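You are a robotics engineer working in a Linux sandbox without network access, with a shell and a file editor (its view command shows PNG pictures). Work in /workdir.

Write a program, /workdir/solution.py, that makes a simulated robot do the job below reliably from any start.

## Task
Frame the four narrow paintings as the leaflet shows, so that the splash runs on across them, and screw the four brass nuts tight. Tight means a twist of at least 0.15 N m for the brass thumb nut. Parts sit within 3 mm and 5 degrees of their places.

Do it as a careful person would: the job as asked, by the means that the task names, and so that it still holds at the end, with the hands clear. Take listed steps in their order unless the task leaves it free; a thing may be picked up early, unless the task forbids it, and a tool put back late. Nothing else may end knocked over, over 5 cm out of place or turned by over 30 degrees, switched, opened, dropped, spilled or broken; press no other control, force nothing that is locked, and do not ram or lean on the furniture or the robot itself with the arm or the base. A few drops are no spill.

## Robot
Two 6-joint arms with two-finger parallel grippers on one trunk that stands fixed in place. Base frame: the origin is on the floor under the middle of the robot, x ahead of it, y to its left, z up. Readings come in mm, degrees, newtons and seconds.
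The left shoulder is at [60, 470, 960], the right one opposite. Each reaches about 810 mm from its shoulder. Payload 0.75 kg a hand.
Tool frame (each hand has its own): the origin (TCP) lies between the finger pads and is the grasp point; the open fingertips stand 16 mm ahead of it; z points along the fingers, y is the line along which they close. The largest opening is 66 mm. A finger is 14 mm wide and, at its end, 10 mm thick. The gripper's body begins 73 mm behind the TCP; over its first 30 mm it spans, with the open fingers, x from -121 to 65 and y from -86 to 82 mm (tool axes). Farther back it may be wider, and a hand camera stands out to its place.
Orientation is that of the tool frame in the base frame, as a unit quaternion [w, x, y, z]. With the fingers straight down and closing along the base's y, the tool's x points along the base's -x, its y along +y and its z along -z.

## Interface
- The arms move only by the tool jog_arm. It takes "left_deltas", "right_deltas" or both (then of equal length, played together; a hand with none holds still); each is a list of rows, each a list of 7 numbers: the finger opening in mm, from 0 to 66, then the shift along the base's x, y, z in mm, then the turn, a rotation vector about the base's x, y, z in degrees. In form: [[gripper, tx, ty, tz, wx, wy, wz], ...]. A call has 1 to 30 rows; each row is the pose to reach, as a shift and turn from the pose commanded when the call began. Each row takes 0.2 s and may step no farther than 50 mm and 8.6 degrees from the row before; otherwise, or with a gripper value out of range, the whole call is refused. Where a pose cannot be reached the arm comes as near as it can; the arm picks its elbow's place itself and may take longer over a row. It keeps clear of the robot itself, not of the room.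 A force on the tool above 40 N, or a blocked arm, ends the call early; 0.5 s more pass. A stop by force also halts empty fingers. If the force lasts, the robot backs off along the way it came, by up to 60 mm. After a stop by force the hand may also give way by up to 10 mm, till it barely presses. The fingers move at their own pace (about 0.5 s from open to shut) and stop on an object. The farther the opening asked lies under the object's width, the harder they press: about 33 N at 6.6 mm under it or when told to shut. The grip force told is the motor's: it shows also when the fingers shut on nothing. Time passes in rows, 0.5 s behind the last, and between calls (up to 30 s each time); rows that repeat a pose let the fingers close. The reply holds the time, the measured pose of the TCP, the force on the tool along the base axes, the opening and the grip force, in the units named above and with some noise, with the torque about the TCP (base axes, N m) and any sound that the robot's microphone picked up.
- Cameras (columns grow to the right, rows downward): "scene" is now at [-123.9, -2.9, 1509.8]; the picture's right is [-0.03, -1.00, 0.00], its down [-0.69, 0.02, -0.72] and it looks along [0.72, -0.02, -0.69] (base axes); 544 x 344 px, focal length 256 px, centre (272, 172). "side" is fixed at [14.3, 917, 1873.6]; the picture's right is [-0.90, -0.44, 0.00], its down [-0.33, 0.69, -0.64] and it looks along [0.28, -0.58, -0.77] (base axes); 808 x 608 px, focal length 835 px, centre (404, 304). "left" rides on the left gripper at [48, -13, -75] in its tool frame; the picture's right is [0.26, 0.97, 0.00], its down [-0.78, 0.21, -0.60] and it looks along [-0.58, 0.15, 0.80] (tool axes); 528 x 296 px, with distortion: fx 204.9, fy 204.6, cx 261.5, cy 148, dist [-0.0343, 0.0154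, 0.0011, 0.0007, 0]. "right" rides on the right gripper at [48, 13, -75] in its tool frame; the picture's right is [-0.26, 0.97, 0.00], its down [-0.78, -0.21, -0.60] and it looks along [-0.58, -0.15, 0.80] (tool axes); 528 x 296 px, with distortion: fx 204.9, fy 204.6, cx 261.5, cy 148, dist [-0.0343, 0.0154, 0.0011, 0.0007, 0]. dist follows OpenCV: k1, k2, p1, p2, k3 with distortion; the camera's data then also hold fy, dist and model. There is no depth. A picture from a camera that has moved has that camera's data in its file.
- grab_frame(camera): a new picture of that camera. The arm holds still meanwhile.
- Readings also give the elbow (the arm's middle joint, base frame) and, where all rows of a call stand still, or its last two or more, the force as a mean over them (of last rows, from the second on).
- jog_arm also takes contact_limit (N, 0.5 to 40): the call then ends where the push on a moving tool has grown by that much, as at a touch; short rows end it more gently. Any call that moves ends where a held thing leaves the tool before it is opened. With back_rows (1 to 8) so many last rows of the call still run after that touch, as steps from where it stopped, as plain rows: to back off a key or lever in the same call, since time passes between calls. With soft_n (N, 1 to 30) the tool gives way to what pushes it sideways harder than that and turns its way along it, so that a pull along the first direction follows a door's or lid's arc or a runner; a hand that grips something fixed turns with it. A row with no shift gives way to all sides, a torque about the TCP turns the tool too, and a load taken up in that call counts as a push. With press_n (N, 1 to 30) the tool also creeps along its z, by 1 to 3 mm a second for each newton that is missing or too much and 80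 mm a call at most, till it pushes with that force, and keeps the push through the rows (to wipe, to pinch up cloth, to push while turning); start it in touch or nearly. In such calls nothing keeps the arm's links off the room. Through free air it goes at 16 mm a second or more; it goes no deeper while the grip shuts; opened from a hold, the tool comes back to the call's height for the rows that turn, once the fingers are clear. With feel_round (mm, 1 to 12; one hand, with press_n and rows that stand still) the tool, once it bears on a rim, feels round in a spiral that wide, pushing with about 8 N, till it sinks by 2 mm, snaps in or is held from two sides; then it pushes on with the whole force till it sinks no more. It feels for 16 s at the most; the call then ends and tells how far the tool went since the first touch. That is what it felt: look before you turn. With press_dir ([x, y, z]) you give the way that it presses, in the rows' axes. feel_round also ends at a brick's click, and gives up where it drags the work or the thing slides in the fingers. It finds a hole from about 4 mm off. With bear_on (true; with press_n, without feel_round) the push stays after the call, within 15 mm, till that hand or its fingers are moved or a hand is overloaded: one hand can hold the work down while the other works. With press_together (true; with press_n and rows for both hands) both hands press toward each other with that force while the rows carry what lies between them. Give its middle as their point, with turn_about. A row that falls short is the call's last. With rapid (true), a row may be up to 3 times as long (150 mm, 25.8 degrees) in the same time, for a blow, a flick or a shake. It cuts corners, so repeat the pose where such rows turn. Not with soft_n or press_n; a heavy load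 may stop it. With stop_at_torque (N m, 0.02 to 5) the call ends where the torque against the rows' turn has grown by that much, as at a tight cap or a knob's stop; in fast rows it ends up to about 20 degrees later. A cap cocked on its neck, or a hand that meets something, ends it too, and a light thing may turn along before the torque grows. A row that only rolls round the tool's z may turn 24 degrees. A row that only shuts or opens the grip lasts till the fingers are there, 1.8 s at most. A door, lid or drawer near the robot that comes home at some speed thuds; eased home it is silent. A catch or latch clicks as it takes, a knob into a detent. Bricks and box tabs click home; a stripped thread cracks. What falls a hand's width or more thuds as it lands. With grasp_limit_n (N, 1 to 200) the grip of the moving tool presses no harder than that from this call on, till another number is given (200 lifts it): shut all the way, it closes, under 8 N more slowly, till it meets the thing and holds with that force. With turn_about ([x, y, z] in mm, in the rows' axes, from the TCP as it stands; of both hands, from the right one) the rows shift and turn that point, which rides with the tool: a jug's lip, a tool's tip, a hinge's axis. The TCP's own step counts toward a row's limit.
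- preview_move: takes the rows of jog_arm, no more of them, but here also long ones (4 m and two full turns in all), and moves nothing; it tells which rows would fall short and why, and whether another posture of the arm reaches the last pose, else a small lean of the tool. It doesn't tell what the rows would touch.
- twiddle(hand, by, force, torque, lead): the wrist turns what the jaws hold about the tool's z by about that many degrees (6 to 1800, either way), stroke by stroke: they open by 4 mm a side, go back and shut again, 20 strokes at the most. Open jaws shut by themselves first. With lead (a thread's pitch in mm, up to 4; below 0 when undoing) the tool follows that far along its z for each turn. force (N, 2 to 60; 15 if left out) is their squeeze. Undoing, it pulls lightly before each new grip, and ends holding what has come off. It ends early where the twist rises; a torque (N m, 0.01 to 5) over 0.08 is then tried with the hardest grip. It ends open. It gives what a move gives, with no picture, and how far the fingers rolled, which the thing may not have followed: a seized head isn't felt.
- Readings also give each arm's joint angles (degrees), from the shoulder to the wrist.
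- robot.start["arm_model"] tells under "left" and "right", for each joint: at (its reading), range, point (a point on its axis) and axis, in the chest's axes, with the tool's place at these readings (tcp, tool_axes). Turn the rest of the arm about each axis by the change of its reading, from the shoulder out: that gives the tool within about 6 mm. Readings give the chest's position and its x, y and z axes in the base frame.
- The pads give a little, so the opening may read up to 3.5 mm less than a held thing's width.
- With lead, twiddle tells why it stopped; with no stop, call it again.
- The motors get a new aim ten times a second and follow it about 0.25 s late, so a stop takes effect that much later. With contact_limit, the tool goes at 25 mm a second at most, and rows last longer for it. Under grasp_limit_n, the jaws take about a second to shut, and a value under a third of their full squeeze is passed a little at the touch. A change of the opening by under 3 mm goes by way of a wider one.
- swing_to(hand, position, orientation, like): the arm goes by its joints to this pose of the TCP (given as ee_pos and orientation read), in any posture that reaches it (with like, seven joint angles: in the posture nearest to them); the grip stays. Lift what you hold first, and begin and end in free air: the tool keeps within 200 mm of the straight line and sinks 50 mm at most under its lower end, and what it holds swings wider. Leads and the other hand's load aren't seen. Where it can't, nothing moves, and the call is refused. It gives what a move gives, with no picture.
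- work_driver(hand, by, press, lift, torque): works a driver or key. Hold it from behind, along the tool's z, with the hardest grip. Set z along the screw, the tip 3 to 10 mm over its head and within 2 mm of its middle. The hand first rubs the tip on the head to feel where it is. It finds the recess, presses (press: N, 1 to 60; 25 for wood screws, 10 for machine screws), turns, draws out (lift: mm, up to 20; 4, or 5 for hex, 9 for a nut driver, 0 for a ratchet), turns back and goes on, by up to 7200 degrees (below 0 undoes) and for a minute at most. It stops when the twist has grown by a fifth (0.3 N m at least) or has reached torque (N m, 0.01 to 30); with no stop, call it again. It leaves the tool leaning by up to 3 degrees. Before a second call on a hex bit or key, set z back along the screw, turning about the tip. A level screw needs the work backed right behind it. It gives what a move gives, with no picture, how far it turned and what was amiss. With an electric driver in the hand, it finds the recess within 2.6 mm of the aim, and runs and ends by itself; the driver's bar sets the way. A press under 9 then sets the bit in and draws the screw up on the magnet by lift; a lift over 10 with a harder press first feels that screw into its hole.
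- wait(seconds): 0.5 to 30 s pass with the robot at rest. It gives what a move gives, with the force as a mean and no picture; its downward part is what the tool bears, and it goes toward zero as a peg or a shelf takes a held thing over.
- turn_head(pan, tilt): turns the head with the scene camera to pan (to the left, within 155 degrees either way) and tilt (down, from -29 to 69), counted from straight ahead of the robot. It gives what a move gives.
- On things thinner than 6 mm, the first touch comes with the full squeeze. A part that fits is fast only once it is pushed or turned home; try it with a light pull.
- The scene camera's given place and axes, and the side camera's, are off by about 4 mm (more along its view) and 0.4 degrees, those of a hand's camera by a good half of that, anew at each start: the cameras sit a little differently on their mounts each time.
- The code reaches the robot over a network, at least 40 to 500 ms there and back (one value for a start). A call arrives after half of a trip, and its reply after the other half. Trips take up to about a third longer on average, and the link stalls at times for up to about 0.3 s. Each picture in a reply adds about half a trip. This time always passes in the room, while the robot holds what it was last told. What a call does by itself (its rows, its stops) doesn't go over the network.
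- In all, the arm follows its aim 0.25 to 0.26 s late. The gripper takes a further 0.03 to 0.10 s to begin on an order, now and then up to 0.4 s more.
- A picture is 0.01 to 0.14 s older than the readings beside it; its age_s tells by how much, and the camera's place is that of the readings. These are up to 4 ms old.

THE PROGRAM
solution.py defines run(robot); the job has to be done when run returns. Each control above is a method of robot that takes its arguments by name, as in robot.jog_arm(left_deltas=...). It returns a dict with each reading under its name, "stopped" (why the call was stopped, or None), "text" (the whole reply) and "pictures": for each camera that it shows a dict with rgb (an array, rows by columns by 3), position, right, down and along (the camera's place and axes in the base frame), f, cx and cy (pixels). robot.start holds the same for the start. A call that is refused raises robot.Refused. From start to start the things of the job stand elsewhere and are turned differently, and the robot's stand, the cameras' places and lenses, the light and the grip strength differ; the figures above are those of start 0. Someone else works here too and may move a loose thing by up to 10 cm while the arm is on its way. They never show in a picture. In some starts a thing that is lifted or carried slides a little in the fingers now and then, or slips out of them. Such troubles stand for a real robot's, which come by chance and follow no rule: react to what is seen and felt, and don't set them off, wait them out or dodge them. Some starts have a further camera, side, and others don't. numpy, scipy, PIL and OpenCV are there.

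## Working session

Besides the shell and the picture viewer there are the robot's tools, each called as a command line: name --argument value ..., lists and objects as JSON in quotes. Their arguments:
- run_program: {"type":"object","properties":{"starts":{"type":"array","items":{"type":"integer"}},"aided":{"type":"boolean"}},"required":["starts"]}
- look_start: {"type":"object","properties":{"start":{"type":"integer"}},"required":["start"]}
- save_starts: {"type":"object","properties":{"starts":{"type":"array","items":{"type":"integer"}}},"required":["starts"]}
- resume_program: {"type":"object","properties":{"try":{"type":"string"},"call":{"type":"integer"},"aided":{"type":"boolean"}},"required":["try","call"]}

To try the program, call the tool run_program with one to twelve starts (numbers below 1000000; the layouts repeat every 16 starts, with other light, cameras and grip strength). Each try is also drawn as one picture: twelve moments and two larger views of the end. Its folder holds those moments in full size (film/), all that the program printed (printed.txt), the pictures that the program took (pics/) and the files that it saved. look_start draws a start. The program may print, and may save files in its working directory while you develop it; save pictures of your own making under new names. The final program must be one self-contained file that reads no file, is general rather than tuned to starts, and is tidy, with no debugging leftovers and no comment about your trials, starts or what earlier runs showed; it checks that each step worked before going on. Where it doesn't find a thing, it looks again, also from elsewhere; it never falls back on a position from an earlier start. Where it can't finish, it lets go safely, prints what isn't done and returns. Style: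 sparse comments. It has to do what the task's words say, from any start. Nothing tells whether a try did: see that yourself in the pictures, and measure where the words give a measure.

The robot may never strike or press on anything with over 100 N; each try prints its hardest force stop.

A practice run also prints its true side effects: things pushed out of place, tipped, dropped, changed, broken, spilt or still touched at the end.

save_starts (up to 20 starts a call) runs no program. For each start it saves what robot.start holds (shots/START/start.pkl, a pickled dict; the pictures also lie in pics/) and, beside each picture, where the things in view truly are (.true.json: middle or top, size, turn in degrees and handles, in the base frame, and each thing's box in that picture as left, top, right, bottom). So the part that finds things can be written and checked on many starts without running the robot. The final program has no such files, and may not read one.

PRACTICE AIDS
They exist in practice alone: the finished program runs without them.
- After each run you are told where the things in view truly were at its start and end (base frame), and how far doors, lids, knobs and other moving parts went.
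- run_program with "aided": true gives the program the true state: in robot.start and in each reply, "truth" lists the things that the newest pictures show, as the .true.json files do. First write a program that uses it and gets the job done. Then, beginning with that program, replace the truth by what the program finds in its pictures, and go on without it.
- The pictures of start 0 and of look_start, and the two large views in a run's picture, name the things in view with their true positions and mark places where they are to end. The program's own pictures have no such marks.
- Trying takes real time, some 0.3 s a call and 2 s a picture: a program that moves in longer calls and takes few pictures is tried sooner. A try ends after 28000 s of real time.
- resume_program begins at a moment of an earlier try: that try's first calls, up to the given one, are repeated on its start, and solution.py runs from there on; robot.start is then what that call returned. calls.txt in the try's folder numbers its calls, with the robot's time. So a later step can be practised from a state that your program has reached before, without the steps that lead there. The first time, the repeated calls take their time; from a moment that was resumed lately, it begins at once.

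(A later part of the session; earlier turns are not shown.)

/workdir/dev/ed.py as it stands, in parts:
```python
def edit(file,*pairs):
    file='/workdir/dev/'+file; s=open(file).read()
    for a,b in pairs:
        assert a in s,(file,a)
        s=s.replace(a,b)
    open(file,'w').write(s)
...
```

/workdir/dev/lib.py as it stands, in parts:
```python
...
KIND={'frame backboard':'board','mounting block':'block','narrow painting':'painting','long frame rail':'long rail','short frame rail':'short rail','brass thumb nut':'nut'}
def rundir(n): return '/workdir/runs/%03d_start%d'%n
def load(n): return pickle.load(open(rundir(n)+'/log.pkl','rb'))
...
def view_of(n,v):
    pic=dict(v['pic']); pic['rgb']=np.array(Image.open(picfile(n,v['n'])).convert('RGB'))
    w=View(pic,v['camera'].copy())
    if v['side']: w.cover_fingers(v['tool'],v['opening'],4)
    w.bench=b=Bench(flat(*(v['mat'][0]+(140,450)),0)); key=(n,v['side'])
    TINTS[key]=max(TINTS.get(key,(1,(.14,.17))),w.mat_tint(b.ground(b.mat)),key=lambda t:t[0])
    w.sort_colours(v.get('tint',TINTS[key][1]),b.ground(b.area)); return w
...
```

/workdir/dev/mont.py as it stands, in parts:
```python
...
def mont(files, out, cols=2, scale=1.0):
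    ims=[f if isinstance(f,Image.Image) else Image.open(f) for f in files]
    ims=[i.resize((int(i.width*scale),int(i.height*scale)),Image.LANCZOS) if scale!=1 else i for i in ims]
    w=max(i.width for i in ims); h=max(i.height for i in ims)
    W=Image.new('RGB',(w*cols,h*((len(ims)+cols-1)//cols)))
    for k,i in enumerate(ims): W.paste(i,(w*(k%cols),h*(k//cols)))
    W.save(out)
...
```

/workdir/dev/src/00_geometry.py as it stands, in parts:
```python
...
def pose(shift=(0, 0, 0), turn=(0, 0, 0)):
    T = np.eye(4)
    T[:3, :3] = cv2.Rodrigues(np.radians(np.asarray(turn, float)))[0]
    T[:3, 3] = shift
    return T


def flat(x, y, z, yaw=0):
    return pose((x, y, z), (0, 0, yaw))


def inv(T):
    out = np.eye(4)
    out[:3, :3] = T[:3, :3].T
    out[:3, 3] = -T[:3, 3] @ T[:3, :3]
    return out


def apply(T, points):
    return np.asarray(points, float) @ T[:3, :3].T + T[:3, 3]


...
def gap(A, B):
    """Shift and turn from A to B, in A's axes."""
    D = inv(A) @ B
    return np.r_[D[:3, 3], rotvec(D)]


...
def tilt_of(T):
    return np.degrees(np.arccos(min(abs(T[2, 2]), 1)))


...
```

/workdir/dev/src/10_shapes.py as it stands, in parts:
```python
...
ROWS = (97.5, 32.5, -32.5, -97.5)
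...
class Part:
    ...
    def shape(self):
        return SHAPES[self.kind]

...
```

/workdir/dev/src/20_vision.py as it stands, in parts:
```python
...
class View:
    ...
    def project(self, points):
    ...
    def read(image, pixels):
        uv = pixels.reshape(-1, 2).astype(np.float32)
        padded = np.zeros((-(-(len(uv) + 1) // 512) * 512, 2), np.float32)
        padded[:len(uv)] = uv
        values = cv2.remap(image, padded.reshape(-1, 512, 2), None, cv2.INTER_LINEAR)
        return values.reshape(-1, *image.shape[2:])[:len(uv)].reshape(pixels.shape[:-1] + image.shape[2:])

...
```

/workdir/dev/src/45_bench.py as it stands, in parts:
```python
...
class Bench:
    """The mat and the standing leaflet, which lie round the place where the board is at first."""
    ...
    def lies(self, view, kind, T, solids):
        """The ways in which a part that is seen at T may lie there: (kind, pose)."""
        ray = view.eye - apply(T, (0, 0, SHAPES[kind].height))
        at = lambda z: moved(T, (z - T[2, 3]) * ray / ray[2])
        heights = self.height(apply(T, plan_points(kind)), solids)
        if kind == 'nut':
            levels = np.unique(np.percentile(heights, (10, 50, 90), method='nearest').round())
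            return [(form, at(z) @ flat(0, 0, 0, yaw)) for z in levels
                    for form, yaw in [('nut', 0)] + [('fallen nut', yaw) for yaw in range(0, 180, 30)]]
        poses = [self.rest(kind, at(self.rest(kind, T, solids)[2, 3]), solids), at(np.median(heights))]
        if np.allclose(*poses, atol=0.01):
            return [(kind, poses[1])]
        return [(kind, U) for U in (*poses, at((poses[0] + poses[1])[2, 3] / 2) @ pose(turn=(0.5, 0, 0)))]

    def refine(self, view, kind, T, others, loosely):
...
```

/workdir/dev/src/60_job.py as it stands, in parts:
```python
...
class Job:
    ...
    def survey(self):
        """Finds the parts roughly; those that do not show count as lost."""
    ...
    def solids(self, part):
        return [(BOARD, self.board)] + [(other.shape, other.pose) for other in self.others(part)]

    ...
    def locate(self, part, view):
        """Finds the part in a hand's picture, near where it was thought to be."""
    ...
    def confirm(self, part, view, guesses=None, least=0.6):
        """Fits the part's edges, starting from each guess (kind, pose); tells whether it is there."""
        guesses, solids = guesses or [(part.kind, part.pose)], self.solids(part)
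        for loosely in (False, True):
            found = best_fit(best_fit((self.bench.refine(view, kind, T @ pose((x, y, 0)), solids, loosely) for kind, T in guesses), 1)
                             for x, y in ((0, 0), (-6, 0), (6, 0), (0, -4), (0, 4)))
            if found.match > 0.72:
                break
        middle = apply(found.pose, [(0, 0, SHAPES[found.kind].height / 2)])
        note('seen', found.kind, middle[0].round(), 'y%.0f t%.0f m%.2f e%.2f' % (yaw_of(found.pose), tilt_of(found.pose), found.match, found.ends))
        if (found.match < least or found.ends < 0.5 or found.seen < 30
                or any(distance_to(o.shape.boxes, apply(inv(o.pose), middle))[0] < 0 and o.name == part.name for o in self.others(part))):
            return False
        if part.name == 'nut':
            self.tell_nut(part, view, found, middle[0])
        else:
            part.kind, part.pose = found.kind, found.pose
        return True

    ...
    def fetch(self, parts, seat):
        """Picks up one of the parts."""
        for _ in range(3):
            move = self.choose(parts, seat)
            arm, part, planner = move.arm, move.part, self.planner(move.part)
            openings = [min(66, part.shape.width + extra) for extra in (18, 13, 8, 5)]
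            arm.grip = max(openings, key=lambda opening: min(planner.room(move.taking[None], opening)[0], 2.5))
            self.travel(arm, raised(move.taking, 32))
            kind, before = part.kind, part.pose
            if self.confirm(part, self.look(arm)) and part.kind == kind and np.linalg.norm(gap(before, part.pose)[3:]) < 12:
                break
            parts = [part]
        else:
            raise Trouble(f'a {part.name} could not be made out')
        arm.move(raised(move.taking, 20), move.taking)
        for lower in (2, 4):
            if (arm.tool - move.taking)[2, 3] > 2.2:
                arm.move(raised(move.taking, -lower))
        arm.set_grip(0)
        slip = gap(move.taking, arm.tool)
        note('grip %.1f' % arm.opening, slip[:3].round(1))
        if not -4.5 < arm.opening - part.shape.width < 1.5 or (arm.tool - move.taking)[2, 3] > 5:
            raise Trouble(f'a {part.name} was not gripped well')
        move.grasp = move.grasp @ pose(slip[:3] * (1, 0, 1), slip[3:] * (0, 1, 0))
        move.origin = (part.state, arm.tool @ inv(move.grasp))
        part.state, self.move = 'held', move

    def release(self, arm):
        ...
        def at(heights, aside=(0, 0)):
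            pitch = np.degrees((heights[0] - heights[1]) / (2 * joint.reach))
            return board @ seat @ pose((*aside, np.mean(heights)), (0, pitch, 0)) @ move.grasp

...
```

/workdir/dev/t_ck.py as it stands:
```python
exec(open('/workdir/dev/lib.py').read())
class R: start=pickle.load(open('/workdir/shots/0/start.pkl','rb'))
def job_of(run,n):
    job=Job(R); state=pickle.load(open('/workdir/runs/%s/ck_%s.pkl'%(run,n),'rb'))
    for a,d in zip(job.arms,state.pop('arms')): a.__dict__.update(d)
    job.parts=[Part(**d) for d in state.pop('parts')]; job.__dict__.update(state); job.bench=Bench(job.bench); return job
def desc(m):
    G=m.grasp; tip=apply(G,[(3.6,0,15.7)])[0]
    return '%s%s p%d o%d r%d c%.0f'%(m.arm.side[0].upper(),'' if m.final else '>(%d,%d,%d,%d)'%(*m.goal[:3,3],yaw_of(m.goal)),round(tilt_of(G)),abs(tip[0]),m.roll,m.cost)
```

```bash
cd /workdir; cat > /tmp/e5.py <<'E'
exec(open('/workdir/dev/ed.py').read())
edit('src/45_bench.py',("""        if np.allclose(*poses, atol=0.01):
            return [(kind, poses[1])]
        return [(kind, U) for U in (*poses, at((poses[0] + poses[1])[2, 3] / 2) @ pose(turn=(0.5, 0, 0)))]
""","""        half = gap(*poses) / 2
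        return [(kind, U) for U in (poses + [poses[0] @ pose(half[:3], half[3:])] if abs(half).max() > 0.2 else poses[1:])]
"""))
edit('src/60_job.py',("""        guesses, solids = guesses or [(part.kind, part.pose)], self.solids(part)
""","""        solids = self.solids(part)
        guesses = guesses or (self.bench.lies(view, 'nut', part.pose, solids) if part.name == 'nut' else [(part.kind, part.pose)])
"""),("        part.state, self.move = 'held', move\n","        part.state, part.turns, self.move = 'held', 0, move\n"))
E
python /tmp/e5.py
cat >> dev/t_ck.py <<'E'
NOTES=[]
def note(*a): NOTES.append(' '.join(map(str,a)))
def truth_of(v):
    T=v['truth']; return T['things'] if isinstance(T,dict) else T or []
def job_at(n,v):
    job=Job(R); job.board=v['board']; job.bench=Bench(flat(*(v['mat'][0]+(140,450)),0)); job.parts=[Part(*p) for p in v['parts']]
    ck=job_of('%03d_start%d'%n,0)
    for p in job.parts:
        if p.kind=='painting' and p.panel is None:
            p.panel=int(np.argmin([abs((inv(job.board)@p.pose)[1,3]-y) for y in ROWS])) if p.state=='mounted' else min((o for o in ck.parts if o.kind=='painting'),key=lambda o:np.linalg.norm((o.pose-p.pose)[:2,3])).panel
    return job
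def offset(n):
    v=[v for v in load(n)['views'] if not v['side']][1]
    return np.r_[v['board'][:2,3]-[t for t in truth_of(v) if 'backboard' in t['name']][0]['centre'][:2],0]
E
cat > dev/t_sv.py <<'E'
# the first survey, done anew, against the truth
exec(open('/workdir/dev/t_ck.py').read())
import time
for s in sys.argv[2:]:
    n=(int(sys.argv[1]),int(s)); v=[v for v in load(n)['views'] if not v['side']][1]; job=job_at(n,v); w=view_of(n,v); job.overview=lambda:w
    t0=time.time(); job.survey(); off=offset(n); out=[]; old=job_of('%03d_start%d'%n,0)
    for t in truth_of(v):
        k=KIND.get(t['name'])
        if k and k!='board':
            d=min([np.linalg.norm(p.pose[:2,3]-off[:2]-t['centre'][:2]) for p in job.parts if p.kind==k] or [999])
            if d>12: out.append('%s %d %d off %.0f'%(k,*t['centre'][:2],d))
    same=all(abs(gap(p.pose,o.pose)).max()<9 for p in job.parts for o in old.parts if p.panel==o.panel and p.panel is not None)
    print(s,'%.1fs'%(time.time()-t0),[p.kind for p in job.parts if p.state=='lost'],out,same)
E
python dev/t_sv.py 21 33 35 40 45 37 39 44 47 48 50 59 62
cat > dev/t_loc.py <<'E'
# t_loc.py run kind starts : locate again at each first look
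exec(open('/workdir/dev/t_ck.py').read())
import re,time
for s in sys.argv[3:]:
    n=(int(sys.argv[1]),int(s)); L=load(n); off=offset(n); out=[]
    calls=sorted({f['n'] for f in L['fits'] if f['members'][0][0]==sys.argv[2] and f['sigma'][0]==4}|{int(l[1:].split()[0]) for l in open(rundir(n)+'/notes.txt') if sys.argv[2]+' is not where' in l and 'TROUBLE' in l})
    for v in L['views']:
        if v['n'] not in calls: continue
        job=job_at(n,v); w=view_of(n,v); aim=apply(v['tool'],(-25,0,100 if v['opening']>65 and v['tool'][2,3]>830 else 30))
        part=min((p for p in job.parts if p.kind==sys.argv[2] and p.state in('loose','staged')),key=lambda p:np.linalg.norm((p.pose[:3,3]-aim)[:2]))
        NOTES.clear(); t0=time.time(); ok=job.locate(part,w); mid=apply(part.pose,(0,0,part.shape.height/2))-off
        t=min((t for t in truth_of(v) if KIND.get(t['name'])==part.name),key=lambda t:np.linalg.norm(t['centre']-mid)); d=mid-t['centre']
        seen=[x for x in NOTES if x[:4]=='seen']; face=[x[5:] for x in NOTES if x[:4]=='face']
        out.append((v['n'],ok,part.kind,d,t['tilt'],tilt_of(part.pose),seen[-1].split()[-2] if seen else '',face[-1:] ,time.time()-t0))
    for o in out:
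        if not o[1] or o[2]!=sys.argv[2] or 40>abs(o[3]).max()>5 or o[4]>6 and abs(o[3]).max()<40 or o[6]<'m0.75' or o[7] and float(o[7][0].split()[1])>.15: print(s,o[0],o[1],o[2],o[3].round(),'tilt %d/%.0f'%o[4:6],o[6],*o[7],'%.1fs'%o[8])
    print(s,len(out),end='; ')
E
python dev/t_loc.py 21 nut 35 40 37 39 44 48 50 59
```

```text
33 16.1s ['long rail'] ['long rail 552 -5 off 46'] True
35 11.6s ['long rail'] ['long rail 552 -55 off 42', 'nut 638 350 off 20', 'nut 548 450 off 16'] True
40 12.3s ['long rail'] ['long rail 552 -105 off 47'] True
45 14.1s [] [] True
37 13.6s ['long rail'] ['long rail 552 -5 off 46', 'nut 606 433 off 16'] True
39 13.4s ['nut'] ['block 392 -582 off 13', 'nut 739 263 off 181'] True
44 13.7s ['long rail'] ['long rail 552 -105 off 44'] True
47 15.4s ['long rail'] ['long rail 552 45 off 46'] True
48 16.8s ['long rail'] ['long rail 552 45 off 49'] True
50 17.4s [] [] True
59 17.0s ['long rail', 'nut'] ['long rail 552 95 off 149', 'long rail 602 95 off 122', 'nut 641 343 off 180'] True
62 15.9s ['long rail'] ['long rail 552 -5 off 50'] True
35 458 False nut [-153.  -86.   -5.] tilt 0/0 m0.96 4.1s
35 460 True fallen nut [-147.  -82.  -21.] tilt 0/0 m0.94 -0.37 0.19 0.8s
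35 570 True fallen nut [ 1. -1. -2.] tilt 28/0 m1.00 0.46 0.21 0.8s
35 572 True fallen nut [ 0. -1. -1.] tilt 28/0 m0.95 0.45 0.13 0.8s
35 583 False nut [ 1. -9.  1.] tilt 5/0 m1.00 0.8s
35 585 False nut [-0. -1.  1.] tilt 5/0 m1.00 1.0s
35 12; 40 392 False nut [-77.   1.  36.] tilt 0/0 m0.99 0.9s
40 467 False nut [ 1. -2.  0.] tilt 0/0 m0.85 9.3s
40 469 True fallen nut [  8.   6. -16.] tilt 0/0 m0.75 -0.34 0.11 3.3s
40 580 True fallen nut [ 0.  1. -3.] tilt 101/0 m0.98 0.07 0.27 0.9s
40 582 True fallen nut [ 2.  2. -3.] tilt 101/0 m0.89 -0.35 0.36 0.5s
40 591 True fallen nut [-1.  1. -0.] tilt 90/0 m0.95 0.02 0.10 0.5s
40 593 True fallen nut [-1.  1.  1.] tilt 90/0 m0.95 -0.06 0.25 0.8s
40 17; 37 193 False nut [-13.  -9.   0.] tilt 0/0 m0.89 1.7s
37 215 True fallen nut [ -68. -276.    5.] tilt 0/0 m0.99 0.70 0.52 0.9s
37 236 True nut [1. 1. 0.] tilt 0/0 m0.99 0.66 0.17 0.3s
37 13; 39 234 True fallen nut [-0.  2.  2.] tilt 0/0 m0.96 0.62 0.68 0.4s
39 262 True nut [ 1. -2.  1.] tilt 0/0 m0.97 0.44 0.22 0.4s
39 431 False nut [-151. -107.   -5.] tilt 0/0 m1.00 2.2s
39 10; 44 122 True upturned nut [-1.  0. -0.] tilt 0/0 m0.96 0.99 2.18 0.4s
44 426 False nut [-14.  54.  -0.] tilt 0/0 m0.97 0.9s
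44 441 True fallen nut [ 1. -1.  2.] tilt 0/0 m0.84 -0.30 0.90 1.9s
44 16; 48 153 False nut [ 60. -55.   6.] tilt 0/0  0.1s
48 335 True nut [ 3.  0. -5.] tilt 0/0 m0.99 0.91 0.02 0.8s
48 401 True fallen nut [116. -81.  -0.] tilt 0/0 m0.73 -0.20 0.09 7.6s
48 403 False nut [ 1.  0. -0.] tilt 0/0 m1.00 0.7s
48 12; 50 540 True fallen nut [-1. -0. -1.] tilt 21/0 m0.89 0.31 0.38 0.8s
50 542 True nut [-2. -0. -1.] tilt 21/0 m1.00 1.00 0.07 0.8s
50 553 True fallen nut [  5.   4. -12.] tilt 37/0 m0.83 -0.30 0.06 3.8s
50 555 True fallen nut [  7.   2. -13.] tilt 37/0 m0.91 -0.20 0.91 2.3s
50 557 True fallen nut [  5.   4. -12.] tilt 37/0 m0.89 -0.35 0.10 3.9s
50 559 True fallen nut [  7.   3. -12.] tilt 37/0 m0.97 -0.23 0.87 0.8s
50 561 True fallen nut [  5.   4. -12.] tilt 37/0 m0.91 -0.34 0.09 0.6s
50 563 True fallen nut [  7.   3. -12.] tilt 37/0 m0.92 -0.23 0.88 1.4s
50 570 True fallen nut [  4.   3. -12.] tilt 37/0 m0.91 -0.32 0.08 0.5s
50 572 True fallen nut [  7.   4. -12.] tilt 37/0 m0.91 -0.24 1.09 0.4s
50 710 True fallen nut [  42. -141.  -21.] tilt 0/0 m0.88 -0.35 0.05 3.7s
50 712 True fallen nut [  44. -141.  -21.] tilt 0/0 m0.89 -0.39 0.19 2.0s
50 21; 59 442 True fallen nut [-0.  1.  3.] tilt 0/0 m0.90 -0.35 0.38 3.2s
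59 550 False nut [-193.   22.    6.] tilt 0/0 m1.00 0.4s
59 557 True fallen nut [-84.  95. -28.] tilt 0/0 m0.96 0.24 0.15 0.4s
59 559 True fallen nut [-84.  94. -28.] tilt 0/0 m0.97 0.23 0.04 0.3s
59 561 True fallen nut [-84.  94. -28.] tilt 0/0 m0.98 0.24 0.13 0.3s
59 563 True fallen nut [-84.  95. -28.] tilt 0/0 m0.96 0.23 0.04 0.3s
59 565 True fallen nut [-84.  94. -27.] tilt 0/0 m0.99 0.26 0.11 0.3s
59 567 True fallen nut [-84.  95. -28.] tilt 0/0 m0.98 0.23 0.04 0.3s
59 576 True fallen nut [-71.  99. -28.] tilt 0/0 m0.97 0.30 0.14 0.3s
59 578 True fallen nut [-71. 100. -28.] tilt 0/0 m0.91 0.22 0.08 0.3s
59 587 True fallen nut [-76.  95. -28.] tilt 0/0 m0.97 0.26 0.14 0.2s
59 589 True fallen nut [-75.  95. -28.] tilt 0/0 m0.97 0.26 0.07 0.2s
59 19; 
```

```bash
cd /workdir; cat > dev/crops.py <<'E'
# crops.py run start:call ... : the nut nearest the hand, enlarged
exec(open('/workdir/dev/t_ck.py').read())
ims=[]
for a in sys.argv[2:]:
    s,c=map(int,a.split(':')); n=(int(sys.argv[1]),s); L=load(n); v=min(L['views'],key=lambda v:abs(v['n']-c-.1)); w=view_of(n,v)
    f=max((f for f in L['fits'] if f['n']==v['n'] and 'nut' in f['members'][0][0]),key=lambda f:f['match']); P=apply(f['pose'],(0,0,8))
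    u=w.project(P).astype(int); r=int(20*205/np.linalg.norm(P-w.eye))
    ims.append(Image.fromarray(w.rgb.astype(np.uint8)).crop((u[0]-r,u[1]-r,u[0]+r,u[1]+r)).resize((130,130),Image.BICUBIC))
mont(ims,'/workdir/pics/b.png',8)
E
python dev/crops.py 21 35:570 35:572 35:583 35:585 40:467 40:469 40:580 40:582 40:591 40:593 44:441 50:540 50:542 50:553 50:555 59:442 59:557 59:559 59:576 59:578 48:401 48:403 50:710 50:712
```

```text
(no output)
```

View /workdir/pics/b.png

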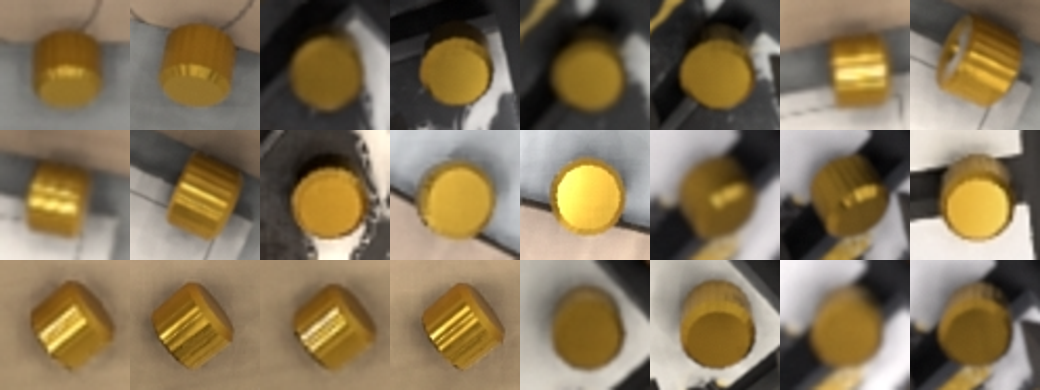

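```bash
cd /workdir; wc -l dev/src/*.py; ls dev runs
```

```text
   98 dev/src/00_geometry.py
  144 dev/src/10_shapes.py
  265 dev/src/20_vision.py
   57 dev/src/25_splash.py
  210 dev/src/30_arm.py
   75 dev/src/40_calibrate.py
  102 dev/src/45_bench.py
  175 dev/src/50_plan.py
  575 dev/src/60_job.py
 1701 total
dev:
art.pkl
base.py
build.sh
cam.py
ck.sh
colors.py
crops.py
ed.py
fiterr.py
fitfinger.py
fitfric.py
hooks.py
jbase.py
kin.py
lg.py
lib.py
mont.py
moves.py
n.sh
p_a.py
p_b.py
p_data.py
p_f.py
pnp0.py
pnp3.pkl
s.sh
show.py
showg.py
showj.py
showw.py
src
src_016
src_017
src_018
src_021
t_board.py
t_ck.py
t_frame.py
t_held.py
t_ins.py
t_loc.py
t_local.py
t_nut.py
t_plan.py
t_put.py
t_roll.py
t_seat.py
t_survey.py
t_sv.py
tr.py
track0.py
wbase.py
zoom.py

runs:
002_start0
003_start0
004_start0
005_start1
006_start2
007_start0
008_start0
009_start0
009_start1
009_start2
010_start19
010_start22
010_start23
010_start24
010_start27
010_start29
011_start3
012_start3
013_start3
014_start3
015_start1
015_start3
016_start1
016_start3
017_start0
017_start1
017_start15
017_start3
018_start1
018_start13
018_start3
018_start36
018_start43
018_start8
019_start43
020_start43
021_start33
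021_start35
021_start37
021_start39
021_start40
021_start44
021_start45
021_start47
021_start48
021_start50
021_start59
021_start62
```

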